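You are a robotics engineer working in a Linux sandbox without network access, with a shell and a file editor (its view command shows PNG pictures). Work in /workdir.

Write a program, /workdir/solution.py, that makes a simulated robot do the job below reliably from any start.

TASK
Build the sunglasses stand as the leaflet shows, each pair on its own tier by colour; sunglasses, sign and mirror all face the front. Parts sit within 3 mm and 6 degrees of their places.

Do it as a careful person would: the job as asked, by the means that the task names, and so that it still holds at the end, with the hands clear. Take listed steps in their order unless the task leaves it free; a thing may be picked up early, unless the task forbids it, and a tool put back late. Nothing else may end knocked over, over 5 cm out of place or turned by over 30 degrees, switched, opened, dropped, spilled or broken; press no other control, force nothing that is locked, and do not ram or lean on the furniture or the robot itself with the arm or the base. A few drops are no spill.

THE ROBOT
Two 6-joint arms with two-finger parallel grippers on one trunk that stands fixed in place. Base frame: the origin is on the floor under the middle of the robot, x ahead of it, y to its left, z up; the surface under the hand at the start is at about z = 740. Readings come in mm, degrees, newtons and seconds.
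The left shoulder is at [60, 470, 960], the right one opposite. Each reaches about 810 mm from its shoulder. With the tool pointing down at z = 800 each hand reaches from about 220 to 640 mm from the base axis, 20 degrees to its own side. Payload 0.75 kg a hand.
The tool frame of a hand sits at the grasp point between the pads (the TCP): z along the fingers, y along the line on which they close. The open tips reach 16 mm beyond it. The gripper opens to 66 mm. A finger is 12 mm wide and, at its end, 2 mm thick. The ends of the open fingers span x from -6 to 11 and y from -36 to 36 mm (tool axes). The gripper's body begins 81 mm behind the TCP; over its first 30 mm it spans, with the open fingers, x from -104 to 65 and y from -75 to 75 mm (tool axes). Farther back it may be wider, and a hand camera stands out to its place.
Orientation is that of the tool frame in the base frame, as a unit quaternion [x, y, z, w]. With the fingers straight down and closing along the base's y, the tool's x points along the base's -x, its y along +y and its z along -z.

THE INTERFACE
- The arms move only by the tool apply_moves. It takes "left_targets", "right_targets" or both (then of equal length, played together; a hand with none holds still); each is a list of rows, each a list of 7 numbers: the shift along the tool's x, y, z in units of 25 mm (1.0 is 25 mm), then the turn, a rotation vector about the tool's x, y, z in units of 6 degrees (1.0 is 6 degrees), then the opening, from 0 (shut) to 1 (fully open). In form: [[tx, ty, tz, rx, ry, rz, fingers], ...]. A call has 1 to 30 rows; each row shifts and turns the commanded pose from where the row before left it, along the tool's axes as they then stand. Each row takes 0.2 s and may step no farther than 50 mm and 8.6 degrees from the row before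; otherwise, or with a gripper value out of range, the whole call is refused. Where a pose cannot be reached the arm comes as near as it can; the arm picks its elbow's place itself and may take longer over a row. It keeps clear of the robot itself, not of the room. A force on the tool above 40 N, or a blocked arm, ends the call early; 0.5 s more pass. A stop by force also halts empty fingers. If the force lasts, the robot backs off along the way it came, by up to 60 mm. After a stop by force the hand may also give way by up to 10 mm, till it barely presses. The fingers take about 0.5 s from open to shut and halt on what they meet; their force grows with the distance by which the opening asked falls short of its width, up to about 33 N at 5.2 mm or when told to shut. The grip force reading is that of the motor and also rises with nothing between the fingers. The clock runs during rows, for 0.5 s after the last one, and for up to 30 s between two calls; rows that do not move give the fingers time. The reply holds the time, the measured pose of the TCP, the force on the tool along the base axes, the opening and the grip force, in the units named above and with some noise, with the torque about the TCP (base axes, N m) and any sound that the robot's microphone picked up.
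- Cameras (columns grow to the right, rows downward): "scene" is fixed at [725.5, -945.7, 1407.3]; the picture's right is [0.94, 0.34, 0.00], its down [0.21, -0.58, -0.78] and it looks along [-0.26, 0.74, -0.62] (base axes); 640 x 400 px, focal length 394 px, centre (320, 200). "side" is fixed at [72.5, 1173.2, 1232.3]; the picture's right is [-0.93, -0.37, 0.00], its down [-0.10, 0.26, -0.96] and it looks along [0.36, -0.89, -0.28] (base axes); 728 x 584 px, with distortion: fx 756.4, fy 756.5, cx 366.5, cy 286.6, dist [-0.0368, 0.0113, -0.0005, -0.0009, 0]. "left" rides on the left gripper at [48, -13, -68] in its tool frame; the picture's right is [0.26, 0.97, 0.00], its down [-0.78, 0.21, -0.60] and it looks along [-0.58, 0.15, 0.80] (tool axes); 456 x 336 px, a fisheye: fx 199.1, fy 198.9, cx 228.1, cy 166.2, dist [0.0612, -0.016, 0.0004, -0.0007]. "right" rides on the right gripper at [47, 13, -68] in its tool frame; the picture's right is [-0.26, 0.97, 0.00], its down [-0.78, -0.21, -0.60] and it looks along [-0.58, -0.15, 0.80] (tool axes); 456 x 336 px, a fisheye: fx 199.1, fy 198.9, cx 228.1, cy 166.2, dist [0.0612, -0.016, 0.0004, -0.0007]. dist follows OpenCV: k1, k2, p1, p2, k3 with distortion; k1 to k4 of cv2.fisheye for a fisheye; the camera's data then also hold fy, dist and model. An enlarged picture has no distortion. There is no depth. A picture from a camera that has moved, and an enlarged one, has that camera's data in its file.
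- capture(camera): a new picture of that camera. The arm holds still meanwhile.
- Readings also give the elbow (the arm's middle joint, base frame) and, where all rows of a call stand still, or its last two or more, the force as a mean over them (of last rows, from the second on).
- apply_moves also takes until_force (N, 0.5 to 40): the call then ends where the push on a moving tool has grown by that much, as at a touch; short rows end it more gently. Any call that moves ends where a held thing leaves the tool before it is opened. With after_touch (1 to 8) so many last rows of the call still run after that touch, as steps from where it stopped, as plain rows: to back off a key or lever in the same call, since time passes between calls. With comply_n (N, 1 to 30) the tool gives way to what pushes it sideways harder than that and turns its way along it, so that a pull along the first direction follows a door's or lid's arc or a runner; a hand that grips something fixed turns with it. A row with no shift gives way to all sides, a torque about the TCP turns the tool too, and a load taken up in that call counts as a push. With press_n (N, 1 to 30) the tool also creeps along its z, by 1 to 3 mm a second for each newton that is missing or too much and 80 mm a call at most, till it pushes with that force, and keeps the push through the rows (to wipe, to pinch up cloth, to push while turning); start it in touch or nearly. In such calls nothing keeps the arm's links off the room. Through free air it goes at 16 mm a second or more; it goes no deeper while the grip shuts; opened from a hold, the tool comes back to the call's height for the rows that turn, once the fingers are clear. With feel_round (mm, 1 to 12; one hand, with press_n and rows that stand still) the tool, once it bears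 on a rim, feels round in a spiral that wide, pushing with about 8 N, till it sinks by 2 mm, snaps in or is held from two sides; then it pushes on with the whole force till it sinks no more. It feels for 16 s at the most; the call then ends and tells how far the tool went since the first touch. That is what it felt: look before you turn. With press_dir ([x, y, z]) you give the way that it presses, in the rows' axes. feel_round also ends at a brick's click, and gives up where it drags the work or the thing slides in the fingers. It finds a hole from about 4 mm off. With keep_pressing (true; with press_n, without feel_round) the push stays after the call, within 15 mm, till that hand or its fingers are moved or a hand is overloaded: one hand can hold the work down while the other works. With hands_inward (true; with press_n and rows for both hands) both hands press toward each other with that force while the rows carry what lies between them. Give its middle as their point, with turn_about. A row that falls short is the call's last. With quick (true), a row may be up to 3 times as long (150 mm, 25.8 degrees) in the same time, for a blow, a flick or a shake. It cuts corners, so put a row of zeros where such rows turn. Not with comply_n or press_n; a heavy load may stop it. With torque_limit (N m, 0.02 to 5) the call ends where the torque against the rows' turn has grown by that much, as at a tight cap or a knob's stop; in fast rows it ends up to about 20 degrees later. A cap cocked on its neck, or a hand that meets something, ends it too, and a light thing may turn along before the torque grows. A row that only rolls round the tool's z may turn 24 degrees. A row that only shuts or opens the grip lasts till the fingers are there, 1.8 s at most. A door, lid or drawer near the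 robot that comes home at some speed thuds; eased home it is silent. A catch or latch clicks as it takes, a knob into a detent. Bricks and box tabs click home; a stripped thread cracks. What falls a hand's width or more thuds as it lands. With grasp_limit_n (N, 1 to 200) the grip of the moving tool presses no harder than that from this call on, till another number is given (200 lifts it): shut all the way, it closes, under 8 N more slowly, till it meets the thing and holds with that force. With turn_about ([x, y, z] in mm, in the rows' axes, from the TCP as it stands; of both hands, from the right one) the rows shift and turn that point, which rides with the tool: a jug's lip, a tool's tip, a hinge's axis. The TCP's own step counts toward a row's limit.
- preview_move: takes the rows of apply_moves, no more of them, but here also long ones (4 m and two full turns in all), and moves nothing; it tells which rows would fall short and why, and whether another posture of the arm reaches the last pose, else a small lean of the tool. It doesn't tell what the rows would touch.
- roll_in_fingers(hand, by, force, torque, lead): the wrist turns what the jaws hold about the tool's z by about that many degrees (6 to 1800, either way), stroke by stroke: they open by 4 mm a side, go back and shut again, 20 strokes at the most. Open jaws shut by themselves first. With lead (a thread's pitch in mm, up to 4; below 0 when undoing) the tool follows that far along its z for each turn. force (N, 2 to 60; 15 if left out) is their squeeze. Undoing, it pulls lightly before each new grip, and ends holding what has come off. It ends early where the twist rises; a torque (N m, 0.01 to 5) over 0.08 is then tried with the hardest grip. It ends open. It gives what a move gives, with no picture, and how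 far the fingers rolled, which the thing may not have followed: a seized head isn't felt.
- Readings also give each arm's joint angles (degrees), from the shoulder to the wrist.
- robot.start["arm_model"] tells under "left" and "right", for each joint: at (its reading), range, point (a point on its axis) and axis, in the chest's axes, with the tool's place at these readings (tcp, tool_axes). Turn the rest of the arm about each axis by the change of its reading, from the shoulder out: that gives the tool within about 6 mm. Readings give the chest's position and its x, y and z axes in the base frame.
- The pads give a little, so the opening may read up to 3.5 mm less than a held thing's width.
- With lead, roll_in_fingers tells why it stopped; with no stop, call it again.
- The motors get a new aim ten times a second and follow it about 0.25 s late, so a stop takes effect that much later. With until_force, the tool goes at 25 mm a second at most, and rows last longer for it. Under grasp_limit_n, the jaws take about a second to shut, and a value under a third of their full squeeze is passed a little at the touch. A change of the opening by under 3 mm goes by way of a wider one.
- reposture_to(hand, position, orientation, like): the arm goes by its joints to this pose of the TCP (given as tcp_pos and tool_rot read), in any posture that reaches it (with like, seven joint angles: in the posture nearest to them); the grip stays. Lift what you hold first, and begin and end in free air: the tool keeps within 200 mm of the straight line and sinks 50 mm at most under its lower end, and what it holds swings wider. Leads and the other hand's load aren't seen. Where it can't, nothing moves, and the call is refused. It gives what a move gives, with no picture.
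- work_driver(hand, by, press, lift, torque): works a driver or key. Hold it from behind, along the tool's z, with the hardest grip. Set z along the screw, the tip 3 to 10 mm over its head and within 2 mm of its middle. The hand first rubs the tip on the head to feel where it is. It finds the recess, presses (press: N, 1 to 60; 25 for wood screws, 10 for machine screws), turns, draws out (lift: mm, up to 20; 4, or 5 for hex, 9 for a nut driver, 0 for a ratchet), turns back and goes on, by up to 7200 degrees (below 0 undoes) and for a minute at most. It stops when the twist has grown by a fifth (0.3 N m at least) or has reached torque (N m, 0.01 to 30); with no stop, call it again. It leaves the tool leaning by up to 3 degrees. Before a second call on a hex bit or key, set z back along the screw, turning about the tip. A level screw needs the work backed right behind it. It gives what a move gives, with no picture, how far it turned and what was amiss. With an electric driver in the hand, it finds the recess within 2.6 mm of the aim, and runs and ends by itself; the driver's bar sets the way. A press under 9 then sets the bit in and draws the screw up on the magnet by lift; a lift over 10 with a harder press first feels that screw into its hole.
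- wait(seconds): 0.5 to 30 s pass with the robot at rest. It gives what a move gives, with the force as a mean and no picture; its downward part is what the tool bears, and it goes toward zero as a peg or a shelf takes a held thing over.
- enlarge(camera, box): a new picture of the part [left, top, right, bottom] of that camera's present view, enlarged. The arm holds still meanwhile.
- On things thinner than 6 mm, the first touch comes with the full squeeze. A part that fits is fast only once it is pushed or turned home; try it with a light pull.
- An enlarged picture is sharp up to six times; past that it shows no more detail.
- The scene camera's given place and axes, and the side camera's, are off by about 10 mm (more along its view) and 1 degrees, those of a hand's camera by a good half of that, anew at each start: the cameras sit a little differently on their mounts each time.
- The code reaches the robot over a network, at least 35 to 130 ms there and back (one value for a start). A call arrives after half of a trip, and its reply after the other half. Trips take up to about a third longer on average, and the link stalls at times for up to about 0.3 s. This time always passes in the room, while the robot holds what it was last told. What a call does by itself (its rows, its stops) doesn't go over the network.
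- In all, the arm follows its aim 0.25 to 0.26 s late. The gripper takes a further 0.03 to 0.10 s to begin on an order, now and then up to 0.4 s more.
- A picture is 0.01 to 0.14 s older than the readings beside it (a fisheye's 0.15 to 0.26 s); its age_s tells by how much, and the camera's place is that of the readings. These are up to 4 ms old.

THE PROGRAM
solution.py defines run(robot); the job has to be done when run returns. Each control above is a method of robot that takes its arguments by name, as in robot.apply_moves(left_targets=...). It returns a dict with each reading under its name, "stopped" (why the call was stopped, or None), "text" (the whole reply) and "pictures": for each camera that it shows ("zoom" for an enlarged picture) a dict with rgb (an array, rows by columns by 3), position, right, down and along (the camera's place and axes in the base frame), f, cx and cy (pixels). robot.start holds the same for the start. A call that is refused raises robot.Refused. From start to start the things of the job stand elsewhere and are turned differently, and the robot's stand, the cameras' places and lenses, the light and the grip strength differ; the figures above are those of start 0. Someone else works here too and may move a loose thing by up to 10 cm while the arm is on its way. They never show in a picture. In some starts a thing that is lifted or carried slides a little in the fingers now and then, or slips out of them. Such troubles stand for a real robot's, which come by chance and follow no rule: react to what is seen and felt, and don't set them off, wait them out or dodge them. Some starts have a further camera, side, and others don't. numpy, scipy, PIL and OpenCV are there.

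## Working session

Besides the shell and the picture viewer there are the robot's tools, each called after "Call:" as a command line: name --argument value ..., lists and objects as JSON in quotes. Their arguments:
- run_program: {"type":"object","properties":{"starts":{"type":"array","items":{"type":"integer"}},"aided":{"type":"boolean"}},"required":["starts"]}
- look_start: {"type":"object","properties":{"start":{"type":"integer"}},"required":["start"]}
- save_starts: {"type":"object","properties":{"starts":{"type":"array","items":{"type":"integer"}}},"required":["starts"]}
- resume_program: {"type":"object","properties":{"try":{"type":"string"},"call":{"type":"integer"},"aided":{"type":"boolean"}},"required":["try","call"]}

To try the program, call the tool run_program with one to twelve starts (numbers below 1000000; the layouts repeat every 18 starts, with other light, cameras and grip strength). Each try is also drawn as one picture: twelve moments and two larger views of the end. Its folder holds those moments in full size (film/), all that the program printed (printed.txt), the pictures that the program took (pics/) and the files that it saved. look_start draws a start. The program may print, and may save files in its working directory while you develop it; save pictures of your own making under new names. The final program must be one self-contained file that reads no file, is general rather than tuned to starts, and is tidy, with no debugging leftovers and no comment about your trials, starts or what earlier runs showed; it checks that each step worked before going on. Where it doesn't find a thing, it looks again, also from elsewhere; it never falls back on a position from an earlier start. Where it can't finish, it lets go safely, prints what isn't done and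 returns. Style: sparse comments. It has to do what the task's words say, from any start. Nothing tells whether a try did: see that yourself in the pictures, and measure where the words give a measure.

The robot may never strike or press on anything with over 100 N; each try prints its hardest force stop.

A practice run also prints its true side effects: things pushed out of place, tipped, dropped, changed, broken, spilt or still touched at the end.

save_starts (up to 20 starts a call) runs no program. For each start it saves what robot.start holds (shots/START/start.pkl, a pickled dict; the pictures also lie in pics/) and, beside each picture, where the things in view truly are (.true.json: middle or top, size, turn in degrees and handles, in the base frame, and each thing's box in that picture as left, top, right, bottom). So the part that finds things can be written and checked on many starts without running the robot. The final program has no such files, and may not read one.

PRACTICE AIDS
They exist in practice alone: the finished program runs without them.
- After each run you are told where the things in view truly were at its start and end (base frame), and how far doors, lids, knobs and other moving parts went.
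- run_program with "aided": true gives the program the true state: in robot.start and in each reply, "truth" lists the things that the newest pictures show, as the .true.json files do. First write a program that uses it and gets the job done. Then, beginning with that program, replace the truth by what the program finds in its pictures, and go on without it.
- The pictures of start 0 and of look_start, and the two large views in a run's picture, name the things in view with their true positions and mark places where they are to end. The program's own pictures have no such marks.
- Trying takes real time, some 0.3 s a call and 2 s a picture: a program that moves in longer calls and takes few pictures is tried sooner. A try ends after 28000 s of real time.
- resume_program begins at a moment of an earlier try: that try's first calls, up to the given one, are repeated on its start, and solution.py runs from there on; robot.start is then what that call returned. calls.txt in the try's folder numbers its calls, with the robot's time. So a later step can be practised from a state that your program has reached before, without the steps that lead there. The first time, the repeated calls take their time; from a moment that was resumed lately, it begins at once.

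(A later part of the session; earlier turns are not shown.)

```bash
cd /workdir/src; cat h_cell.py i_hands.py
```

```text
from g_plan import *  #D
import dbg  #D

# ---------------------------------------------------------------- looking and moving

RESTS = {kind: SHAPES[kind].rests() for kind in PINCHES if kind != "plinth"}
SLID = np.array([2.1, 0.35, 2.1, 1, 3.5, 0.9])


def in_workspace(xy):
    return (abs(xy - [540, -60]) < [340, 720]).all(1)


def frame(arm, target, half):
    """The corners of a square round the target that faces the arm's camera."""
    return target + half * lattice((-1, 1), (-1, 1), (0,)) @ arm.camera()[:3, :3].T


class Cell(World):
    """The two arms at the table: they look, find things and move without touching them."""

    def __init__(self, robot):
        super().__init__([Arm(robot, "right"), Arm(robot, "left")])
        self.lost, self.drawn, self.unsure = [], set(), []
        for arm in self.arms:
            arm.home = arm.ik(pose((310, arm.side * 540, 1040), pointing(arm.side * 15, 0)))

    def obstacles(self, *but, more=(), **others):
        things = [(part.shape, part.T) for part in self.parts if not part.hand and part not in but]
        return Obstacles(things + [*more], **others)

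    def hand(self, arm):
        return spheres(max(arm.opening, arm.width), arm, arm.held and (arm.held.shape, arm.held.T))

    def other(self, arm):
        return self.arms[arm is self.arms[0]]

    def travel(self, arm, goal, alone=True):
        """Takes an arm to a posture by a free way; unless both are to work together, the other makes room."""
        other = self.other(arm)
        if alone and abs(other.q - other.home).max() > 5:
            self.travel(other, other.home, False)
        if arm.adrift:
            arm.anchor()
        path = route(arm, goal, self.obstacles(balls=limb(other, other.q, self.hand(other))), self.hand(arm))
        if not path:
            raise Trouble("no free way for the %s arm" % arm.name)
        if arm.move(path):
            raise Trouble("the %s arm was stopped on its way" % arm.name)

    def reach(self, arm, T, pace=0.5, push=None, partly=False):
        """Moves the tool to the pose T in a straight line or, with partly, as far that way as it can go."""
        here = arm.tool()
        way = twist(inv(here) @ T)
        n = 1 + int(max(norm(way[:3]) / (6 if partly else 12), norm(way[3:]) / 4))
        q, ease = reachable(arm, np.array([here @ nudge(way * (i + 1) / n) for i in range(n)]))
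        q = q[np.minimum.accumulate(ease) > (-5 if partly else -9)]
        if len(q) < n and not partly:
            raise Trouble("out of the %s arm's reach" % arm.name)
        if len(q) and arm.move(q[(len(q) + 1) % 2::2] if partly else q, pace, push):
            raise Trouble("the %s arm was stopped" % arm.name)

    def lift(self, arm, height, pace=0.5):
        self.reach(arm, raised(arm.tool(), height), pace, partly=True)

    def look(self, arm, points, *first):
        """Takes a picture of these points and refines the poses of the known parts in it; tells which fitted."""
        pic = arm.zoom(points)
        self.age(arm)
        middle, fits, absent = np.mean(points, 0), {}, []
        nearest = sorted(self.parts, key=lambda p: norm(app(p.where(), p.shape.centre) - middle))
        for part in [*first, *(p for p in nearest if p not in first and p.hand in (None, arm))]:
            cam = app(self.predict(arm, part)[0], part.shape.edges[::9, :3])
            if len(fits) < 7 and (pic.inside(pic.project(cam)) & (cam[:, 2] > 15)).mean() > 0.25 * (part not in first):
                fits[part] = fit = self.track(arm, pic, part)
                plain = fit.expected > 0.5 and np.median(cam[:, 2]) < 430 and part.kind not in ("holder", "leaflet")
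                if plain and not (fit.good or part.built or part.hand) and fit.score < 0.3 and fit.fill < 0.75:
                    absent.append(part)
        dbg.looked(self, arm, pic, fits)  #D
        for part in absent:
            self.forget(part)
        if any(self.missing(kind) for kind in SHAPES):
            self.discover(arm, pic)
        return [part for part, fit in fits.items() if fit.good]

    def track(self, arm, pic, part):
        """Fits a part where it should be, and also a little farther off if it is held or may have been moved."""
        fit = self.fit(arm, pic, part)
        if part.hand or (not fit.good and not part.built and fit.expected > 0.4):
            before = self.cov.copy()
            self.blur([part], SLID * (1 if fit.good else 3) if part.hand else on_table(9, 7))
            wider = self.fit(arm, pic, part)
            if wider.good and (wider.score * wider.n > 1.02 * fit.score * fit.n + 2 if fit.good else wider.score > 0.42):
                dbg.log("  wider", part.kind, fit.good and twist(inv(fit.T) @ wider.T), "%.2f %d" % (fit.score, fit.n))  #D
                fit = wider
            else:
                self.cov = before
        if fit.good:
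            self.absorb(arm, part, fit)
        if part.kind in SLOTS and fit.score > 0.45 and fit.facing < -0.3 and not (part.hand or part.built):
            dbg.log("  flip", part.kind)  #D
            self.tie(part, part, HALF_TURN, on_table(0.5, 0.5))
        return fit

    def forget(self, part):
        dbg.log("  forget", part.kind, part.where()[:3, 3])  #D
        if part in self.parts:
            self.lost.append(part.where()[:3, 3])
            self.parts.remove(part)
        if part.hand:
            part.hand.held = None

    def view(self, target, distance, slope=0, skip=0, arms=None):
        """Takes the better placed arm to where it sees the target; tells which, or None."""
        obstacles = self.obstacles()
        options = [(cost + 15 * (arm.side * target[1] < 0) + 40 * bool(arm.held), arm, q) for arm in arms or self.arms
                   for cost, q in itertools.islice(viewpoints(arm, target, distance, obstacles, self.hand(arm), slope),
                                                   skip, skip + 1)]
        if not options:
            return None
        _, arm, q = min(options, key=lambda option: option[0])
        self.travel(arm, q)
        return arm

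    def scan(self, target, distance=330, slope=0, skip=0, span=0.58):
        arm = self.view(target, distance, slope, skip)
        if arm:
            self.look(arm, frame(arm, target, span * distance))

    def discover(self, arm, pic):
        """Looks for missing parts: upright at first, and lying in any way once something has been lost."""
        wanted = [(kind, rest) for kind in SHAPES if self.missing(kind) and kind != "holder"
                  for rest in [pose((0, 0, HOLDER_TOP * (kind in SLOTS))), *RESTS.get(kind, []) * bool(self.lost)]]
        found = self.search(arm, pic, wanted, in_workspace, PROPPED * bool(self.lost))
        for part in [part for part in found if part.kind in SLOTS and part.T[2, 2] > 0.9][:1]:
            self.place_holder(part)
        self.unsure += [part for part in found if self.lost and part.kind in RESTS]
        dbg.found(self, arm, pic, found)  #D

    def identify(self, part):
        """Looks closely, from several sides, which way up a part lies that may have fallen."""
        shape, size = part.shape, part.shape.high - part.shape.low
        flips = [pose(shape.centre, R) @ pose(-shape.centre) for R in Rotation.create_group("O").as_matrix()
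                 if abs(abs(R @ size) - size).max() < 3]
        support = np.array([0.03 * (np.trace(flip) > 3.9) for flip in flips])
        for slope, skip in ((15, 0), (50, 1), (40, 4)):
            arm = self.view(app(part.T, shape.centre), 130 + shape.radius, slope, skip)
            if arm:
                pic = arm.zoom(app(part.T, shape.corners))
                self.age(arm)
                fit = self.track(arm, pic, part)
                dbg.looked(self, arm, pic, {part: fit})  #D
                fits = [self.guess(arm, pic, part.kind, part.T @ flip, 0.2 * PROPPED, part) for flip in flips]
                support += [fit.score * fit.fill for fit in fits]
        dbg.log("IDENTIFY", part.kind, support.round(2).tolist(), (part.T @ flips[support.argmax()])[2])  #D
        self.tie(part, part, flips[support.argmax()], np.ones(6))
        if support.max() < 0.45:
            self.forget(part)

    def the(self, kind):
        return next((part for part in self.parts if part.kind == kind), None)

    def place_holder(self, part):
        """The holder stands under the sign or the mirror, with the other of the two in its second slot."""
        holder = self.the("holder") or self.add("holder", part.T, np.ones(6))
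        self.tie(holder, part, inv(SLOTS[part.kind]), on_table(0.5, 0.5))
        for kind in set(SLOTS) - {part.kind} - self.drawn:
            self.tie(self.the(kind) or self.add(kind, part.T, np.ones(6)), holder, SLOTS[kind], on_table(0.5, 0.5))

    def calibrate(self, arm):
        """Looks at the fingers, half shut and open; against a poor background, again from elsewhere."""
        for turn in (0, 20, -20):
            seen = []
            for opening in (24, OPEN):
                arm.jaws(opening)
                seen.append(self.locate_camera(arm, arm.enlarge([120, 60, 336, 276])))
            dbg.log("MOUNT", arm.name, seen, arm.cal[MOUNT])  #D
            if all(seen):
                return
            self.travel(arm, arm.home + [turn, 0, 0, 0, 0, 0])

    def survey(self):
        for arm in self.arms:
            self.calibrate(arm)
        for x, y in [(360, 330), (380, 110), (560, 110), (560, 350)]:
            self.scan(np.array([x, y, TABLE + 15]))
        for y in (240, 450, 0, -250, -500):
            if self.missing("leaflet"):
                self.scan(np.array([740, y, TABLE + 130]), 500, 65, span=0.7)
        for x, y in [(560, -110), (360, -130), (350, -350), (370, -550), (530, -520), (520, -320), (690, -520),
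                     (690, -310), (690, -110)]:
            self.scan(np.array([x, y, TABLE + 15]))
        self.find_missing()

    def find_missing(self):
        """Looks for what is missing, first near where it was lost, then all over and from other sides."""
        spots = lattice((330, 490, 650), range(450, -601, -175), (TABLE + 15,))
        near = np.r_[self.lost[-1][:2] if self.lost else (400, 500), TABLE + 15]
        spots = sorted(spots, key=lambda spot: norm(spot - near))
        ways = ((330, 0, 0), (300, 40, 1), (420, 50, 2))
        looks = [(spot, *way) for some in ([near], spots[:4], spots[4:]) for way in ways for spot in some]
        for look in looks:
            while self.unsure:
                if (part := self.unsure.pop()) in self.parts and not (part.hand or part.built):
                    self.identify(part)
            if not any(self.missing(kind) for kind in SHAPES):
                return
            self.scan(*look)
from h_cell import *  #D

# ---------------------------------------------------------------- picking and placing

GRIPS = {kind: Grips(kind) for kind in PINCHES}
HOVER = 55
IN_GRIP = np.array([0.7, 0.15, 0.7, 0.3, 1.5, 0.3])


class Hands(Cell):
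    """Picks parts up, slides them, sets them down and passes them from hand to hand."""

    def costs(self, kind, T, obstacles, rise=HOVER, only=True, away=raised):
        """What each grip of each arm costs on a part that lies at T."""
        grips = GRIPS[kind]
        costs = np.full((2, len(grips.costs)), np.inf)
        for arm, row, some in zip(self.arms, costs, np.broadcast_to(only, costs.shape)):
            row[some] = access(arm, T @ grips.poses[some], grips.openings[some], obstacles, rise, 0, away)
        return costs + grips.costs

    def watch(self, arm, part, *others, around=None):
        points = app(part.where(), part.shape.corners)
        if around is not None:
            points = np.r_[points, app(around, lattice((-45, 45), (-45, 45), (-25, 10)))]
        return self.look(arm, points, part, *others)

    def check_held(self, arm, *others, around=None):
        part = arm.held
        self.blur([part], IN_GRIP)
        seen = self.watch(arm, part, *others, around=around)
        part.unseen = 0 if part in seen else part.unseen + 1
        if part.unseen:
            raise Trouble("the %s does not show in the hand" % part.kind)
        return seen

    def sight(self, arm, part):
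        if part not in self.watch(arm, part):
            if not part.built:
                self.forget(part)
            raise Trouble("the %s is not where it was" % part.kind)

    def close_on(self, part, arm, g, skew=0):
        """Takes the open hand the last way to a grip and shuts it; a skewed hand turns the part square to the pads."""
        grips = GRIPS[part.kind]
        grip, width, opening = grips.squared[g], grips.widths[g], arm.opening
        point = app(grip, PINCH)
        for _ in range(4):
            self.reach(arm, part.T @ about(point, skew) @ grip, 0.3)
            miss = app(inv(part.T) @ arm.tool(), PINCH) - point
            dbg.log("  at grip", miss)  #D
            if norm(miss[:2]) < 2 and abs(miss[2]) < 1.2:
                break
        arm.jaws(0)
        dbg.log("  width", arm.width, width)  #D
        if not -4.5 < arm.width - width < 2 + 0.4 * abs(skew) or arm.width < 1:
            arm.jaws(opening)
            raise Trouble("the fingers missed the %s" % part.kind)
        shift = app(inv(arm.tool()) @ part.T, point) - PINCH
        left = np.sign(skew) * np.clip(3 * (arm.width - width + 0.8), 0, abs(skew))
        doubt = np.array([2, 0.3, 2, 0.6, 2, 0.6]) + abs(skew) * np.array([0.05, 0.02, 0.03, 0.1, 0.05, 0.1])
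        self.put(part, pose(shift * [1, 0, 1]) @ inv(about(point, left) @ grip), doubt, arm)
        arm.held, arm.grip, arm.wide = part, g, opening

    def grasp(self, part, arm, g, skew=0, away=raised):
        """Takes the open hand to a part by sight and grips it."""
        grips = GRIPS[part.kind]
        dbg.log("GRASP", part.kind, arm.name, g, part.T[:3, 3], "tilt", np.degrees(np.arcsin((part.T @ grips.poses[g])[2, 0])).round(), "skew", grips.skews[g], "at", app(grips.poses[g], PINCH))  #D
        grip, arm.opening = about(app(grips.poses[g], PINCH), skew) @ grips.poses[g], grips.openings[g] + 0.5 * abs(skew)
        self.travel(arm, arm.joints(away(part.T @ grip, HOVER)))
        self.blur([part], on_table(1, 1))
        self.sight(arm, part)
        cost = access(arm, (part.T @ grip)[None], np.array([arm.opening]), self.obstacles(part), HOVER, -4, away)
        if np.isinf(cost[0]):
            raise Trouble("the %s has moved" % part.kind)
        self.reach(arm, away(part.T @ grip, 25))
        self.reach(arm, away(part.T @ grip, 5 + 0.4 * abs(grips.skews[g])))
        self.sight(arm, part)
        self.close_on(part, arm, g, skew + grips.skews[g])

    def pick(self, part, arm, g):
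        self.grasp(part, arm, g)
        self.drawn.add(part.kind)
        self.lift(arm, HOVER - 10)
        self.check_held(arm)
        dbg.log("  held", twist(pose(-PINCH) @ part.T @ GRIPS[part.kind].squared[g] @ pose(PINCH)))  #D

    def carry(self, arm, goal, pace=0.2, push=None):
        """Takes the held part to a pose; tells by how much the readings miss it."""
        self.reach(arm, goal @ inv(arm.held.T), pace, push)
        miss = twist(inv(goal) @ arm.held.where())
        dbg.log("  carry", " " if push is None else "T", miss, arm.force)  #D
        return miss

    def release(self, arm):
        part, T = arm.held, arm.held.where()
        arm.jaws(arm.wide)
        arm.held = None
        self.put(part, T, np.array([2, 2, 2, 1, 1, 1.5]))
        return part

    def drag(self, part, arm, g, goal, skew=0):
        """Slides a part over the table in the grip, without lifting it."""
        self.grasp(part, arm, g, skew)
        lead = np.zeros(3)
        try:
            for _ in range(4):
                self.carry(arm, pose(lead) @ goal, 0.15, 0)
                miss = (goal - part.where())[:3, 3] * [1, 1, 0]
                lead += 0.8 * miss
                if norm(miss) < 4 or norm(lead) > 40:
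                    break
        finally:
            arm.relax()
            self.release(arm)
            height = TABLE + HOLDER_TOP * (part.kind in SLOTS)
            self.put(part, flat(*part.T[:2, 3], height, heading(part.T[:3, 0])), on_table(4, 4))
            if part.kind in SLOTS:
                self.place_holder(part)
        self.lift(arm, HOVER)
        self.watch(arm, part)

    def set_down(self, arm, goal):
        self.travel(arm, arm.joints(raised(goal, 35) @ inv(arm.held.T)))
        self.check_held(arm)
        self.carry(arm, raised(goal, 7))
        self.carry(arm, raised(goal, -1), push=2)
        part = self.release(arm)
        self.put(part, flat(*part.T[:2, 3], TABLE, heading(part.T[:3, 0])), on_table(3, 2))
        self.lift(arm, HOVER)
        self.watch(arm, part)

    def meeting(self, giver, costs):
        """A pose in the air for the held part and a grip on it for the other hand, given what each grip costs."""
        part, taker, obstacles = giver.held, self.other(giver), self.obstacles()
        grips, own = GRIPS[part.kind], spheres(giver.wide, giver)
        own = Obstacles([], (app(inv(part.T), own[:, :3]), own[:, 3]), ROOM[:0])
        hands = np.array([spheres(opening, taker) for opening in grips.openings])
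        gaps = own.distance(app(behind(grips.poses, np.array([[0], [20], [45]])), hands[..., :3]), hands[..., 3]).min(0)
        costs = np.where((gaps > 7) & (grips.skews == 0), costs + 2 * np.maximum(25 - gaps, 0), np.inf)
        T = pose(RNG.uniform((300, -200, 850), (540, 200, 1150), (5000, 3)), Rotation.random(5000, RNG).as_matrix())

        def effort(arm, tools):
            q, ease = reachable(arm, behind(tools, np.array([[0], [45]])))
            ease = np.where(abs(q[0] - q[1]).max(1) < 30, ease.min(0), -1)
            return q, np.where(ease > 3, 1.5 * np.maximum(20 - ease, 0) + 15 * (1 + tools[:, 2, 2]), np.inf)

        q, cost = effort(giver, T @ inv(part.T))
        rows = np.flatnonzero(np.isfinite(cost))
        rows = rows[obstacles.clearance(giver, q[:, rows], self.hand(giver)).min(0) > 35]
        best = (np.inf,)
        for g in np.argsort(costs)[:60]:
            if costs[g] < best[0]:
                other_q, total = effort(taker, T[rows] @ grips.poses[g])
                total += cost[rows] + costs[g]
                for i in np.argsort(total)[:6]:
                    arms = Obstacles([], limb(giver, q[0, rows[i]], spheres(giver.wide, giver)[-len(BODY):]))
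                    if (total[i] < best[0] and obstacles.clearance(taker, other_q[:, i], hands[g]).min() > 35
                            and arms.clearance(taker, other_q[:, i], hands[g][-len(BODY):]).min() > 25):
                        best = total[i], q[0, rows[i]], g
        if np.isinf(best[0]):
            raise Trouble("no way to pass the %s to the other hand" % part.kind)
        dbg.log("PASS", part.kind, giver.name, round(best[0]), "gap", gaps[best[2]].round(), giver.tool(best[1])[:3, 3], "at", app(grips.poses[best[2]], PINCH))  #D
        return best[1:]

    def hand_over(self, giver, costs):
        part, taker = giver.held, self.other(giver)
        q, g = self.meeting(giver, costs)
        self.travel(giver, q)
        self.check_held(giver)
        hold, grip, taker.opening = part.T, GRIPS[part.kind].poses[g], GRIPS[part.kind].openings[g]
        self.put(part, part.where(), np.array([5, 5, 5, 2, 2, 2]))
        giver.held = None
        try:
            self.travel(taker, taker.joints(behind(part.T @ grip, 45)), False)
            for distance in (22, 4):
                if part not in self.watch(taker, part):
                    raise Trouble("the %s does not show in the other hand" % part.kind)
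                self.reach(taker, behind(part.T @ grip, distance), 0.3)
            self.close_on(part, taker, g)
        except Trouble:
            if part not in self.parts:
                self.parts.append(part)
                self.lost.pop()
            self.put(part, hold, IN_GRIP, giver)
            giver.held = part
            self.reach(taker, behind(taker.tool(), 25))
            raise
        giver.jaws(giver.wide)
        self.reach(giver, behind(giver.tool(), 45), 0.3)
        self.travel(giver, giver.home, False)
        self.check_held(taker)
```

```bash
cd /workdir/src; cat i_join.py dbg.py
```

```text
from i_hands import *  #D

# ---------------------------------------------------------------- joining

PLAY = {"beam": (0.3, 0.3, 0.1, 0.15, 0.15, 1.3), "sign": (0.3, 0.3, 0.2, 1.5, 0.3, 0.3),
        "mirror": (0.3, 0.3, 0.2, 1.5, 0.3, 0.6), "sunglasses": (1, 1, 0.3, 0.4, 0.4, 0.8)}


def play_of(part):
    return np.array(PLAY.get(part.kind.split()[-1], (0.25, 0.25, 0.1, 0.2, 0.2, 0.9)))


def misfit(part):
    return twist(inv(part.parent.T @ part.place) @ part.where())


def seated(part, depth):
    """Sunglasses lie loose in their groove; the other parts are guided once they are well in."""
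    miss = abs(misfit(part))
    if "sunglasses" in part.kind:
        return norm(miss[:2]) < 1.7 and miss[2] < 2.8 and miss[3:].max() < 4
    return norm(miss[:2]) < 3.5 and miss[2] < min(0.4 * depth, 5) and miss[3:].max() < 6


def next_aim(taps):
    """Where to aim after these failed taps, each given by its aim and by where the part was seen to come down."""
    spots = lattice(*[np.linspace(-4, 4, 25)] * 2)

    def near(points, sigma):
        return np.exp(-0.5 * (norm(spots - points, axis=-1) / sigma) ** 2)
    chance = np.prod([near(0, 1.2)] + [1 - 0.8 * near(down, 1.1) for _, down in taps], 0)
    best = spots[(near(spots[:, None], 1.1) @ chance).argmax()]
    return best - sum(down - aim for aim, down in taps) / (len(taps) + 0.7)


class Joiner(Hands):
    """Fits parts into the stand."""

    def __init__(self, robot):
        super().__init__(robot)
        self.stand, self.astray = [], False

    def loosen(self):
        """After a touch each part of the stand may lie anywhere within its play."""
        offsets = [np.clip(misfit(part), -2 * play_of(part), 2 * play_of(part)) for part in self.stand[1:]]
        self.blur(self.stand[:1], on_table(0.7, 0.3))
        for part, offset in zip(self.stand[1:], offsets):
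            kept = 1 if "sunglasses" in part.kind else 0.6
            self.tie(part, part.parent, part.place @ nudge(kept * offset), play_of(part))

    def squared(self, T, limit):
        """The pose T turned about its upright, by no more than the limit, to run with the plinth."""
        turn = (heading((inv(T) @ self.stand[0].T)[:3, 0]) + 90) % 180 - 90
        return T @ flat(0, 0, 0, np.clip(turn, -limit, limit))

    def peek(self, arm, goal, height, parent):
        """The posture beside the goal from which the camera sees most of what is to take the held part."""
        points = app(parent.T, parent.shape.edges[:, :3])
        points = points[np.argsort(norm(points - goal[:3, 3] - 15 * Z, axis=1))[:200:2]]
        shifts = np.r_[[0 * X], 45 * spin(2, np.arange(0, 360, 45))[:, :, 0]] + height * Z
        T = goal @ pose(shifts) @ inv(arm.held.T)
        q, ease = reachable(arm, T)
        solids = np.r_[moved(arm.held.shape.screen, arm.held.T), fingers(arm.width, -60).screen]
        shows = [1 - hidden(app(inv(t @ arm.eye()), points), moved(solids, inv(arm.eye()))).mean() for t in T]
        free = (ease > 0) & (self.obstacles().clearance(arm, q, self.hand(arm)) > 12)
        return q[np.argmax(np.where(free, shows, 0) + 0.05 * (np.arange(len(q)) == 0))]

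    def lower(self, arm, goal, heights):
        """Comes down over a pose without ever rising, as a joint that turns back first loses its way."""
        height = (arm.held.where() - goal)[2, 3]
        for i, step in enumerate([*heights, heights[-1], heights[-1]]):
            miss = self.carry(arm, raised(goal, min(step, height - 0.7)))
            height = (arm.held.where() - goal)[2, 3]
            if i >= len(heights) - 1 and (norm(miss[:2]) < 0.9 or height < heights[-1] - 1.2):
                break

    def enter_slot(self, arm, goal, depth):
        """Dips one corner of a tab into its slot, slides it against two walls and rights it there."""
        half = TABS[arm.held.kind]

        def leaning(signs, x, y, z, pitch, roll):
            corner = np.r_[signs * half, -depth]
            R = spin(1, signs[0] * np.degrees(pitch / half[0] / 2)) @ spin(0, -signs[1] * roll)
            return goal @ pose(np.r_[signs * (half + [x, y]), z], R) @ pose(-corner)

        def ease(signs):
            q, ease = reachable(arm, leaning(signs, -4, -half[1], 0, 8, 20)[None] @ inv(arm.held.T))
            return min(ease[0], self.obstacles().clearance(arm, q, spheres(arm.width, arm))[0])

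        signs = max(lattice((1, -1), (1, -1)), key=ease)
        self.lower(arm, leaning(signs, -4, -half[1], 0, 8, 20), (8, 3))
        for stage in ((-4, -half[1], -2.5, 8, 20), (-4, 1.5, -4, 8, 16), (-4, 1, -4.5, 8, 3), (2.5, 0.5, -5, 8, 0),
                      (1.5, 0, -8, 4, 0)):
            self.carry(arm, leaning(signs, *stage), 0.1, 0)

    def enter_over(self, arm, goal, depth):
        self.lower(arm, goal, (depth + 5.5, depth + 3))
        self.carry(arm, raised(goal, max(depth - 5, 0)), 0.1, 0)

    def lay_on(self, arm):
        """Nothing guides sunglasses, so they are brought by sight to just over their place; tells whether they are."""
        part = arm.held
        for _ in range(3):
            for _ in range(5):
                miss = self.carry(arm, raised(part.parent.T @ part.place, 1.6))
                if norm(miss[:2]) < 0.65 and abs(miss[2]) < 1:
                    break
            self.check_held(arm, part.parent, around=part.parent.T @ part.place)
            miss = misfit(part)
            dbg.log("  lay", miss)  #D
            if norm(miss[:2]) < 0.9 and miss[2] < 3:
                break
        return norm(miss[:2]) < 1.4 and miss[2] < 3.5

    def height_over(self, arm, parent, place, depth):
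        """How high the held part truly stands over its place. A beam tips under it, which only a picture shows."""
        part = arm.held
        pic = arm.zoom(np.r_[app(parent.T @ place, lattice((-45, 45), (-25, 25), (0, 15))), [parent.T[:3, 3]]])
        self.age(arm)
        self.blur([part], IN_GRIP)
        self.track(arm, pic, part)
        held, fits = inv(arm.eye()) @ part.T, []
        for height, aside in ((0, 0.7), (depth, 2)):
            root = adjoint(place) * [aside, aside, 1.5, 2.5, 1.5, 1.5]
            fits.append(Fit(pic, parent.shape, held @ pose(-height * Z) @ inv(place), root @ root.T, self.screens(arm, parent)))
        dbg.log("  over", [(round(f.score, 2), f.n, f.n and (inv(f.T @ place) @ held)[:3, 3]) for f in fits])  #D
        best = max(fits, key=lambda fit: fit.score)
        return (inv(best.T @ place) @ held)[2, 3] if best.good else 0

    def go_in(self, arm, parent, place, depth, aim):
        """One try at putting the held part in; tells whether it went home."""
        part = arm.held
        goal = self.squared(parent.T @ place, 0.4) @ pose((*aim, 0))
        if "sunglasses" in part.kind:
            self.lower(arm, goal, (10, 6.5))
            return self.lay_on(arm)
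        (self.enter_slot if part.kind in TABS else self.enter_over)(arm, goal, depth)
        if (part.where() - goal)[2, 3] > max(depth - 2.5, 3):
            return False
        goal = self.squared(self.squared(parent.T, 1.5 * ("bar" in part.kind)) @ place, 1)
        for push in (1, 3, 5):
            if self.carry(arm, goal, 0.12, push)[2] < 2:
                break
        height = (part.where() - goal)[2, 3]
        if "bar" in part.kind:
            height = self.height_over(arm, parent, place, depth)
        dbg.log("  home %.1f" % height)  #D
        return height < 4

    def let_go(self, arm, depth):
        """Opens the hand and looks whether the part sits in its place; if not, grips it again."""
        part, g, score, tool = arm.held, arm.grip, arm.held.score, arm.tool()
        self.release(arm)
        part.built = True
        self.stand.append(part)
        for rise in (28, 55):
            self.reach(arm, raised(tool, rise), partly=True)
            self.loosen()
            self.blur([part], np.array([1, 1, 1, 1, 1, 1]))
            seen = part in self.watch(arm, part, part.parent, around=part.parent.T @ part.place)
            dbg.log("  RESULT", part.kind, seen, "%.2f %.2f" % (part.score, score), misfit(part))  #D
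            if seen and part.score > 0.72 * min(score, 0.6) and seated(part, depth):
                self.reach(arm, raised(tool, HOVER + 5), partly=True)
                return True
        self.stand.pop().built = False
        if not seen or abs(misfit(part)[3:]).max() > 8:
            self.put(part, raised(part.parent.T @ part.place, depth / 2), np.array([2, 2, 3, 2, 2, 2]))
        self.reach(arm, raised(part.T @ GRIPS[part.kind].poses[g], 8))
        self.close_on(part, arm, g)
        return False

    def check_over(self, arm):
        """Looks at the held part and at its place on the stand."""
        part = arm.held
        self.loosen()
        return any(seen.built for seen in self.check_held(arm, part.parent, around=part.parent.T @ part.place))

    def insert(self, arm, parent, place, depth):
        """Fits the held part at its place in the parent's frame."""
        part, taps = arm.held, []
        part.parent, part.place = parent, place
        for attempt in range(12):
            if attempt % 4 == 0:
                self.travel(arm, self.peek(arm, parent.T @ place, depth + 28, parent))
                if not self.check_over(arm):
                    self.astray = True
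                    raise Trouble("the stand is not where it was")
                self.carry(arm, raised(parent.T @ place, depth + 20), 0.5)
            self.carry(arm, raised(parent.T @ place, depth + 10))
            self.check_held(arm, parent, around=parent.T @ place)
            dbg.checkpoint(self, "enter")  #D
            aim = next_aim(taps)
            home = self.go_in(arm, parent, place, depth, aim)
            dbg.log("  try", attempt, home, aim)  #D
            if home and self.let_go(arm, depth):
                return
            if not home and part.kind not in TABS:
                self.age(arm, 0.8)
                self.check_over(arm)
            taps.append((aim, aim if home or part.kind in TABS else np.clip(misfit(part)[:2], aim - 3, aim + 3)))
            dbg.log("  down", misfit(part))  #D
            self.lift(arm, depth + 18 - misfit(part)[2], 0.3)
            self.loosen()
        raise Trouble("the %s does not go in" % part.kind)

    def inspect(self, part):
        """Looks at a part of the stand with each hand; tells whether it showed."""
        seen = False
        self.blur([part], on_table(2, 1))
        for arm in self.arms:
            if self.view(app(part.T, 25 * Z), 210, 60, 0, [arm]):
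                seen |= part in self.watch(arm, part, part.parent)
        dbg.log("INSPECT", part.kind, seen, misfit(part))  #D
        return seen

    def reseat(self, part):
        """Grips sunglasses that have crept, from the side if there is a tier above, and lays them anew."""
        grips = GRIPS[part.kind]
        costs = self.costs(part.kind, part.T, self.obstacles(part), only=grips.widths > 5, away=behind)
        if np.isinf(costs.min()):
            raise Trouble("the %s cannot be set right" % part.kind)
        a, g = np.argwhere(costs == costs.min())[0]
        dbg.log("RESEAT", part.kind, costs.min())  #D
        arm = self.arms[a]
        self.grasp(part, arm, g, away=behind)
        try:
            self.check_held(arm, part.parent)
            self.lay_on(arm)
        finally:
            self.release(arm)
            self.reach(arm, behind(arm.tool(), HOVER), 0.3, partly=True)
        self.watch(arm, part, part.parent)

    def find_stand(self):
        """Finds the plinth afresh, should it have been moved, and with it all that stands on it."""
        plinth, parts = self.stand[0], self.parts
        for skip in range(3):
            if not (arm := self.view(plinth.T[:3, 3], 380, 25 * skip, skip)):
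                continue
            pic = arm.zoom(frame(arm, plinth.T[:3, 3], 210))
            self.age(arm)
            self.parts = [part for part in parts if not part.built]
            found = self.search(arm, pic, [("plinth", np.eye(4))], in_workspace)
            self.parts = parts
            if found:
                dbg.log("STAND", twist(inv(plinth.T) @ found[0].T))  #D
                self.tie(plinth, found[0], np.eye(4), np.zeros(6))
                for part in self.stand[1:]:
                    self.tie(part, part.parent, part.place, play_of(part))
                return
        self.blur(self.stand, on_table(10, 4))
        self.scan(plinth.T[:3, 3], 300, 50)
import pickle, time, os, numpy as np, cv2
ON = os.path.basename(os.path.dirname(os.getcwd())) == 'runs'
N = [0]; SHOT = [0]; MOVES = []; LOOKS = []; T0 = time.time()
def log(*a):
    if ON:
        with open('log.txt', 'a') as f: print('%4d' % (time.time() - T0), *a, file=f)
    else: print(*a)
np.set_printoptions(precision=1, suppress=True, linewidth=170)
def overlay(W, arm, pic, parts, name):
    import d_vision as D
    im = pic.rgb.copy()
    for p, col in parts:
        tr = D.Trace(pic, p.shape, W.predict(arm, p)[0], W.screens(arm, p), 3, 400)
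        for u, v in tr.uv: cv2.circle(im, (int(round(u * 8)), int(round(v * 8))), 4, col, -1, cv2.LINE_AA, 3)
    os.makedirs('o', exist_ok=True); cv2.imwrite('o/%s.jpg' % name, im[..., ::-1], [cv2.IMWRITE_JPEG_QUALITY, 90])
def short(k): return k.replace(' sunglasses', '').replace('temple bar', 'tbar').replace('grooved bar', 'gbar')
def looked(W, arm, pic, fits):
    if not ON: return
    N[0] += 1
    log('L%d' % N[0], arm.name[0], ' '.join('%s%s[%.2f %.2f %.2f n%d s%.1f]' % ('' if f.good else '!', short(p.kind), f.score, f.weakest, f.fill, f.n, f.strain) for p, f in fits.items()))
    overlay(W, arm, pic, [(p, (0, 255, 0) if f.good else (255, 0, 0)) for p, f in fits.items()], '%03d' % N[0])
    LOOKS.append(dict(n=N[0], shot=SHOT[0] - 1, arm=arm.name, f=pic.f, c=pic.c, white=pic.white, C=arm.camera(), eye=arm.eye(), width=arm.width, q=arm.q, parts=[(p.kind, p.where(), bool(p.hand), p.built, (fits[p].score, fits[p].n) if p in fits else (0, 0)) for p in W.parts]))
def found(W, arm, pic, parts):
    if not ON: return
    log('  found', ' '.join('%s%s %.2f' % (short(p.kind), p.T[:2, 3].round(), p.score) for p in parts))
    log('  tried', ' '.join('%s%s[%.2f %.2f %.2f]' % (short(k), T[:2, 3].round(), f.score, f.weakest, f.fill) for f, k, T in W.tried if f.score > .25))
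    if parts: overlay(W, arm, pic, [(p, (0, 255, 255) if p in parts else (0, 255, 0)) for p in W.parts if p.hand in (None, arm)], '%03d' % N[0])
def moved(arm, start, sent, path):
    MOVES.append(dict(arm=arm.name, start=start, sent=sent, path=np.array(path), cmd=arm.command, q=arm.q, force=arm.force, tau=arm.weight(arm.q), look=N[0]))
def save(W, name='state'):
    if not ON: return
    pickle.dump(dict(parts=[(p.kind, p.T, p.built) for p in W.parts], cal=[a.cal for a in W.arms], moves=MOVES, looks=LOOKS), open(name + '.pkl', 'wb'))

CALLS = [0]
class Counted:
    def __init__(s, r): s.r = r; s.start = r.start; s.Refused = r.Refused
    def __getattr__(s, n):
        f = getattr(s.r, n)
        def g(**k):
            CALLS[0] += 1; out = f(**k)
            if out.get('stopped') or k.get('press_n'): log('  REPLY', out['stopped'], '|', ' '.join(l for l in out['text'].split('\n') if not l.startswith(('left_', 'right_', 'chest', 'time')))[:330])
            return out
        return g
def checkpoint(job, label=''):
    if not ON: return
    robot = job.arms[0].robot; shapes = [p.shape for p in job.parts]
    for a in job.arms: a.robot = None
    for p in job.parts: p.shape = None
    os.makedirs('ck', exist_ok=True); pickle.dump(job, open('ck/%d.pkl' % CALLS[0], 'wb'))
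    for a in job.arms: a.robot = robot
    for p, s in zip(job.parts, shapes): p.shape = s
    log('CHECKPOINT', CALLS[0], label)
def restore(robot, run, call):
    import c_parts
    job = pickle.load(open('/workdir/runs/%s/ck/%d.pkl' % (run, call), 'rb')); CALLS[0] = call
    for a in job.arms: a.robot = Counted(robot) if robot else None
    for p in job.parts: p.shape = c_parts.SHAPES[p.kind]
    return job
```

```bash
cd /workdir/src; cat j_job.py
```

```text
from i_join import *  #D

# ---------------------------------------------------------------- the job

RESTAGE, HANDOVER = 50, 110


def stand_at(T):
    poses = [T]
    for _, parent, place, _ in STEPS[1:]:
        poses.append(poses[parent] @ pose(place))
    return [(SHAPES[step[0]], T) for step, T in zip(STEPS, poses)]


def turns(kind):
    return np.array([np.eye(4), HALF_TURN][:2 if SHAPES[kind].period == 180 else 1])


def track_between(start, end):
    n = 2 + int(norm((end - start)[:3, 3]) / 25)
    return pose(np.linspace(start[:3, 3], end[:3, 3], n), start[:3, :3])


def ferrying(site):
    """Whether the stand leaves free the stretch of table that both arms reach."""
    return norm(site[:2, 3] - [330, 0]) > 230


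def detours(kind, placing, ferry):
    """What it costs each arm to get on from each grip: by setting the part down, and by passing it over."""
    grips, onward = GRIPS[kind], placing
    for _ in range(3):
        taken = onward + np.where(grips.skews, np.inf, grips.costs)
        passed = np.array([np.where(grips.shareable, costs, np.inf).min(1) for costs in taken[::-1]]) + HANDOVER
        retaken = np.where(grips.upright, taken, np.inf).min(None if ferry else 1, keepdims=True)
        parked = np.where(grips.upright, retaken + RESTAGE, np.inf) + np.zeros((2, 1))
        onward = np.min([placing, parked, passed], 0)
    return parked, passed


class Job(Joiner):
    def __init__(self, robot):
        super().__init__(robot)
        self.site, self.setbacks = None, 0

    def loose(self, kind=None):
        return [p for p in self.parts if not p.built and p.kind in PINCHES and kind in (None, p.kind)]

    def fixtures(self, more=()):
        return Obstacles([(p.shape, p.T) for p in self.parts if p.kind in ("holder", "leaflet")] + [*more])

    def placing(self, kind, goal, obstacles, depth):
        """What each grip of each arm costs at the goal."""
        grips = GRIPS[kind]
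        costs = [self.costs(kind, T, obstacles, depth + 30, grips.firm) for T in goal @ turns(kind)]
        return np.min(costs, 0) - grips.costs

    def in_the_way(self, site):
        """The things that stand on the plinth's way to the site, or too near it."""
        plinth = self.the("plinth")

        def gap(part):
            local = app(inv(track_between(plinth.T, site)), app(part.T, part.shape.edges[::6, :3]))
            gaps = norm(np.maximum(abs(local[..., :2]) - [60, 86], 0), axis=-1)
            return min(gaps[1:].min() - 10, (gaps[-1] - np.where(local[-1, :, 2] > 40, 35, 0)).min())
        staying = norm((site - plinth.T)[:3, 3]) < 1
        return [part for part in self.parts if part is not plinth and gap(part) < (-9 if staying else 0)]

    def choose_site(self):
        """Where the stand is easiest to build. The plinth is too heavy to lift, so it keeps its heading."""
        here, fixtures, taking = self.the("plinth").T, self.fixtures(), {}
        for kind, grips in GRIPS.items():
            costs = np.array([self.costs(kind, part.T, fixtures, only=grips.upright | grips.firm) for part in self.loose(kind)])
            regrip = np.where(np.isfinite(costs.min(2, keepdims=True)) & (kind not in SLOTS), RESTAGE, np.inf)
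            costs = np.minimum(np.where(grips.firm, costs - grips.costs, np.inf), regrip)
            taking[kind] = [np.minimum(costs, transfer).mean(0) + grips.costs
                            for transfer in (HANDOVER + ROUGH, HANDOVER + ROUGH if kind in SLOTS else RESTAGE + 20)]

        def effort(site):
            cost = sum(30 if part.kind in PINCHES and part.kind not in SLOTS else np.inf for part in self.in_the_way(site))
            if site is not here and app(site, SHAPES["plinth"].corners)[:, 0].min() < 245:
                return np.inf
            return cost + 40 * (site is not here) + 0.1 * norm((site - here)[:3, 3])
        best, chosen, movable = np.inf, None, np.isfinite(self.costs("plinth", here, fixtures).min())
        spots = lattice(range(330, 520, 30), range(-170, 200, 30))
        for _ in range(2):
            sites = [here] + [pose((x, y, TABLE), here[:3, :3]) for x, y in spots if movable and x >= 330]
            for cost, site in sorted(((effort(site), site) for site in sites), key=lambda pair: pair[0]):
                stand = stand_at(site)
                for n in (18, 1, 3, 13, 4, 14, 5, 15, 17, 2, 16):
                    if cost < best:
                        kind, _, _, depth = STEPS[n]
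                        placing = self.placing(kind, stand[n][1], self.fixtures(stand[:n]), depth)
                        cost += (placing + taking[kind][int(ferrying(site))]).min()
                if cost < best:
                    best, chosen = cost, site
            if chosen is None:
                raise Trouble("there is no place where the arms can build the stand")
            spots = chosen[:2, 3] + lattice((-12, 0, 12), (-12, 0, 12))
        dbg.log("SITE", chosen[:2, 3], heading(here[:3, 0]), best)  #D
        return chosen

    def park(self, arm, onward=None):
        """Sets the held part down on a free spot, off the site, from which it can be taken on its onward way."""
        part, grips, plinth = arm.held, GRIPS[arm.held.kind], self.the("plinth")
        onward = np.tile(np.where(grips.firm, 0, np.inf), (2, 1)) if onward is None else onward
        onward = np.where(grips.upright & (grips.skews == 0), onward, np.inf)
        track = [(plinth.shape, T) for T in track_between(plinth.T, self.site)] if plinth else []
        now, later = self.obstacles(), self.obstacles(more=stand_at(self.site) + track)
        spots = pose(RNG.uniform((290, -700, TABLE), (680, 500, TABLE), (6000, 3)), spin(2, RNG.uniform(0, 360, 6000)))
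        spots = spots[reachable(arm, spots @ inv(part.T))[1] > 6]
        ahead = onward + grips.costs + 20 * (1 + grips.poses[:, 2, 2])
        ahead = np.min([np.where(reachable(self.arms[a], spots @ grips.poses[g])[1] > 8, ahead[a, g], np.inf)
                        for a in (0, 1) for g in np.argsort(ahead[a])[:12]], 0)
        outline = app(spots, part.shape.edges[::len(part.shape.edges) // 40, :3])
        room = np.where(outline[..., 0].min(1) > 255, later.distance(outline, table=False), 0)
        if part.shuns:
            room[norm((spots - part.shuns.T)[:, :2, 3], axis=1) < 250] = 0
        bound = 0.02 * norm((spots - part.where())[:, :2, 3], axis=1) + np.where(room > 14, 0.8 * (50 - room), np.inf)
        best, chosen = np.inf, None
        for n, i in enumerate(np.argsort(bound + ahead)[:200]):
            cost = bound[i] + access(arm, (spots[i] @ inv(part.T))[None], np.array([arm.wide]), now, HOVER)[0]
            if cost < best and (n < 15 or chosen is None):
                cost += (self.costs(part.kind, spots[i], later, only=np.isfinite(onward)) + onward).min()
                best, chosen = (cost, spots[i]) if cost < best else (best, chosen)
        if chosen is None:
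            raise Trouble("there is no room to set the %s down" % part.kind)
        dbg.log("PARK", part.kind, chosen[:2, 3], round(best))  #D
        self.set_down(arm, chosen)

    def holding(self):
        """The arm that holds a part, if any; the sign and the mirror, which cannot be set down, come last."""
        return min((arm for arm in self.arms if arm.held), key=lambda arm: arm.held.kind in SLOTS, default=None)

    def blockers(self, part, price, *spared):
        """The fewest loose parts that have to go for a fair price, which is reckoned without the parts it is given."""
        gone = [p for p in self.loose() if p is not part and p not in spared and p.kind not in (*SLOTS, "plinth")]
        fair = price(gone).min() + 2 * RESTAGE
        if np.isinf(fair):
            raise Trouble("the %s is out of reach" % part.kind)
        if price([]).min() < fair:
            return []
        for other in sorted(gone, key=lambda p: -norm((p.T - part.T)[:3, 3])):
            if price([p for p in gone if p is not other]).min() < fair:
                gone.remove(other)
        for other in gone:
            other.shuns = part
        dbg.log("BLOCKERS", part.kind, [p.kind for p in gone])  #D
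        return gone

    def take(self, parts, onward=None, *spared):
        """Picks up the one of these parts that costs least, with what each grip costs afterwards, or one in its way."""
        def price(part, gone=()):
            ahead = np.where(GRIPS[part.kind].upright, 0, np.inf) if onward is None else onward
            return self.costs(part.kind, part.T, self.obstacles(part, *gone), only=np.isfinite(ahead)) + ahead
        part = min(parts, key=lambda p: min(price(p).min(), 1000 + price(p, self.loose()).min()))
        blockers = self.blockers(part, lambda gone: price(part, gone), *spared)
        if blockers:
            return self.take(blockers, None, part, *spared)
        costs = price(part) + 8 * self.setbacks * RNG.random(len(GRIPS[part.kind].costs))
        a, g = np.argwhere(costs == costs.min())[0]
        self.pick(part, self.arms[a], g)

    def set_aside(self, parts):
        if not self.holding():
            self.take(parts)
        self.park(self.holding())

    def cut_off(self):
        """The loose parts that the growing stand would keep the hands from."""
        stand, kinds = stand_at(self.site), [step[0] for step in STEPS]

        def price(part, steps):
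            return self.costs(part.kind, part.T, self.fixtures(stand[:steps]), only=GRIPS[part.kind].upright).min()
        return [part for part in self.loose() if part.kind not in SLOTS
                and price(part, len(kinds) - 1 - kinds[::-1].index(part.kind)) > price(part, len(self.stand)) + RESTAGE]

    def bring(self, kind, goal, depth):
        """Gets a part of this kind into a hand so that it can go to the goal; tells the arm and the part's turn."""
        grips, ferry = GRIPS[kind], ferrying(self.site)
        for _ in range(10):
            arm = self.holding()
            if arm and arm.held.kind != kind:
                self.park(arm)
                continue
            bare = self.placing(kind, goal, self.obstacles(*self.loose()), depth)

            def price(gone):
                costs = self.placing(kind, goal, self.obstacles(*gone), depth)
                return costs[np.isfinite(bare).any(1)].min(1, initial=np.inf).sum()
            if not arm and (blockers := self.blockers(self.stand[0], price)):
                self.take(blockers)
                self.park(self.holding())
                continue
            placing = self.placing(kind, goal, self.obstacles(), depth)
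            parked, passed = detours(kind, placing, ferry)
            onward = np.min([placing, parked, passed], 0)
            if not arm:
                self.take([part for part in self.loose(kind) if part.parent] or self.loose(kind), onward)
                continue
            a, g = self.arms.index(arm), arm.grip
            T = goal @ turns(kind) @ inv(arm.held.T)
            direct = access(arm, T, np.full(len(T), arm.wide), self.obstacles(), depth + 30, -3)
            if grips.firm[g] and direct.min() < min(parked[a, g], passed[a, g], 1000) + 20:
                return arm, turns(kind)[direct.argmin()]
            if parked[a, g] < passed[a, g]:
                self.park(arm, np.minimum(placing, passed))
            else:
                self.hand_over(arm, onward[1 - a] + grips.costs)
        raise Trouble("no way to bring the %s" % kind)

    def turn_holder(self):
        """Where the sign or the mirror is out of reach, the holder is turned and drawn in a little by the sign."""
        sign, holder, grips = self.the("sign"), self.the("holder"), GRIPS["sign"]
        others, apart = self.obstacles(sign), self.obstacles(*map(self.the, ("holder", *SLOTS)))

        def price(move):
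            around = self.obstacles(*self.loose(), holder, more=[(SHAPES["holder"], move @ holder.T)])
            return sum(self.costs(kind, move @ self.the(kind).T, around, only=GRIPS[kind].firm).min() for kind in SLOTS)
        if price(np.eye(4)) < 75:
            return
        options, arm = [], min(self.arms, key=lambda arm: norm(arm.shoulder - sign.T[:3, 3]))
        for skew, far, turn in lattice((0, -10, 10, -20, 20), (0, 15, 30), (0, -45, 45)):
            turned = about(sign.T[:3, 3], skew)
            move = pose(far * spin(2, heading(arm.shoulder - sign.T[:3, 3]) + turn)[:, 0]) @ turned
            cost = sum(access(arm, T @ sign.T @ grips.poses, grips.openings + 0.5 * abs(skew), others, HOVER)
                       for T in (turned, move)) + np.where(grips.firm, 0, np.inf)
            room = apart.distance(app(move @ holder.T, holder.shape.edges[:, :3]), table=False)
            options.append((price(move) + 0.3 * (cost.min() + far + abs(skew)) + 5 * max(5 - room, 0), cost.argmin(), move, skew))
        cost, g, move, skew = min(options, key=lambda option: option[0])
        dbg.log("HOLDER", price(np.eye(4)), cost, skew, (move @ holder.T - holder.T)[:2, 3])  #D
        if cost < price(np.eye(4)):
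            self.drag(sign, arm, g, move @ sign.T, skew)

    def lay_plinth(self):
        plinth = self.the("plinth")

        def price(gone=()):
            costs = np.maximum.accumulate([self.costs("plinth", T, self.obstacles(plinth, *gone)) for T in track])
            return costs[1:] + 20 * np.arange(len(track) - 1)[::-1, None, None]
        self.site = self.choose_site()
        for _ in range(16):
            track = track_between(plinth.T, self.site)
            if self.holding() or self.in_the_way(self.site):
                self.set_aside(self.in_the_way(self.site))
            elif norm((self.site - plinth.T)[:3, 3]) < 10:
                break
            elif blockers := self.blockers(plinth, price):
                self.set_aside(blockers)
            else:
                i, a, g = np.argwhere((costs := price()) == costs.min())[0]
                self.drag(plinth, self.arms[a], g, track[i + 1])
                self.site = self.choose_site()
        plinth.built, self.site = True, plinth.T
        self.stand.append(plinth)

    def add_part(self, kind, parent, place, depth):
        dbg.checkpoint(self, kind)  #D
        parent, plinth = self.stand[parent], self.stand[0]
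        place = next(turn for turn in (np.eye(4), HALF_TURN) if (parent.T @ turn)[:3, 0] @ plinth.T[:3, 0] > 0) @ pose(place)
        arm, turn = self.bring(kind, parent.T @ place, depth)
        self.insert(arm, parent, place @ turn, depth)

    def review(self):
        """Sunglasses may creep while the stand grows, so each pair is looked at once more and set right."""
        for part in [part for part in self.stand[::-1] if "sunglasses" in part.kind]:
            for attempt in range(4):
                if not self.inspect(part):
                    raise Trouble("the %s do not show on the stand" % part.kind)
                if seated(part, 5):
                    break
                if attempt == 3:
                    raise Trouble("the %s do not lie right" % part.kind)
                self.reseat(part)

    def put_away(self, arm):
        """Lets go, just over a free spot, of a part that is not sure to be held as thought."""
        part = arm.held
        spots = lattice(range(320, 620, 20), range(-660, 500, 20), (TABLE + 20,))
        hang = max(app(pose(R=pointing(0, 0)) @ part.T, part.shape.corners)[:, 2].min() * -1, 20) + 12
        T = pose(spots + (hang - 20) * Z, pointing(heading(spots - arm.shoulder), 0))
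        room = self.obstacles().distance(spots[:, None] + 60 * spin(2, np.arange(0, 360, 45))[:, :, 0], table=False)
        cost = np.where(reachable(arm, T)[1] > 8, 0.02 * norm((T - arm.tool())[:, :2, 3], axis=1) - room, np.inf)
        self.travel(arm, arm.joints(raised(T[cost.argmin()], 60)))
        self.reach(arm, T[cost.argmin()], 0.3)
        self.forget(part)
        arm.jaws(OPEN)
        self.lift(arm, 80)

    def recover(self):
        """After a mishap: finds out what the hands hold, lifts them clear and looks for what is missing."""
        for arm in self.arms:
            if arm.held:
                arm.jaws(0)
                if arm.width < 1:
                    self.forget(arm.held)
            if self.obstacles().clearance(arm, arm.q[None], self.hand(arm))[0] < 25:
                self.back_off(arm)
            if arm.held and (arm.held.unseen > 1 or self.setbacks % 3 == 0 and arm.held.kind not in SLOTS):
                self.put_away(arm)
        if self.astray:
            self.find_stand()
            self.astray, self.site = False, self.stand[0].T
        self.find_missing()

    def back_off(self, arm):
        """Draws the hand away by the clearer way: straight up or, if it is empty, along the fingers."""
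        def gap(away):
            q = arm.joints(away(arm.tool(), np.array([8, 16, 28, 45])))
            return self.obstacles().clearance(arm, q, self.hand(arm)).sum()
        away = raised if arm.held else max(raised, behind, key=gap)
        self.reach(arm, away(arm.tool(), 45), 0.3, partly=True)

    def assemble(self):
        if not self.stand:
            self.turn_holder()
            self.lay_plinth()
        for part in self.cut_off() if len(self.stand) == 1 else ():
            self.set_aside([part])
        for step in STEPS[len(self.stand):]:
            self.add_part(*step)
            self.setbacks = 0
        dbg.checkpoint(self, "review")  #D
        self.review()

    def build(self):
        dbg.checkpoint(self, "start")  #D
        while self.setbacks < 8:
            try:
                if self.setbacks:
                    self.recover()
                if lacking := [kind for kind in PINCHES if self.missing(kind)]:
                    return "not found: " + ", ".join(lacking)
                return self.assemble()
            except Trouble as trouble:
                dbg.log("TROUBLE", trouble)  #D
                self.setbacks, reason = self.setbacks + 1, str(trouble)
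                print(reason)  #D
        return reason

    def withdraw(self):
        for arm in self.arms:
            try:
                if arm.held:
                    self.put_away(arm)
                if self.obstacles().clearance(arm, arm.q[None], self.hand(arm))[0] < 25:
                    self.back_off(arm)
                self.travel(arm, arm.home, False)
            except Trouble as trouble:
                print("While withdrawing:", trouble)


def run(robot):
    robot = dbg.Counted(robot)  #D
    job = Job(robot)
    try:
        job.survey()
        dbg.save(job, "survey")  #D
        reason = job.build()
        job.withdraw()
    finally:  #D
        dbg.save(job)  #D
    if reason:
        print("Not done (%s). Still to fit: %s." % (reason, ", ".join(step[0] for step in STEPS[len(job.stand):]) or "none"))
```

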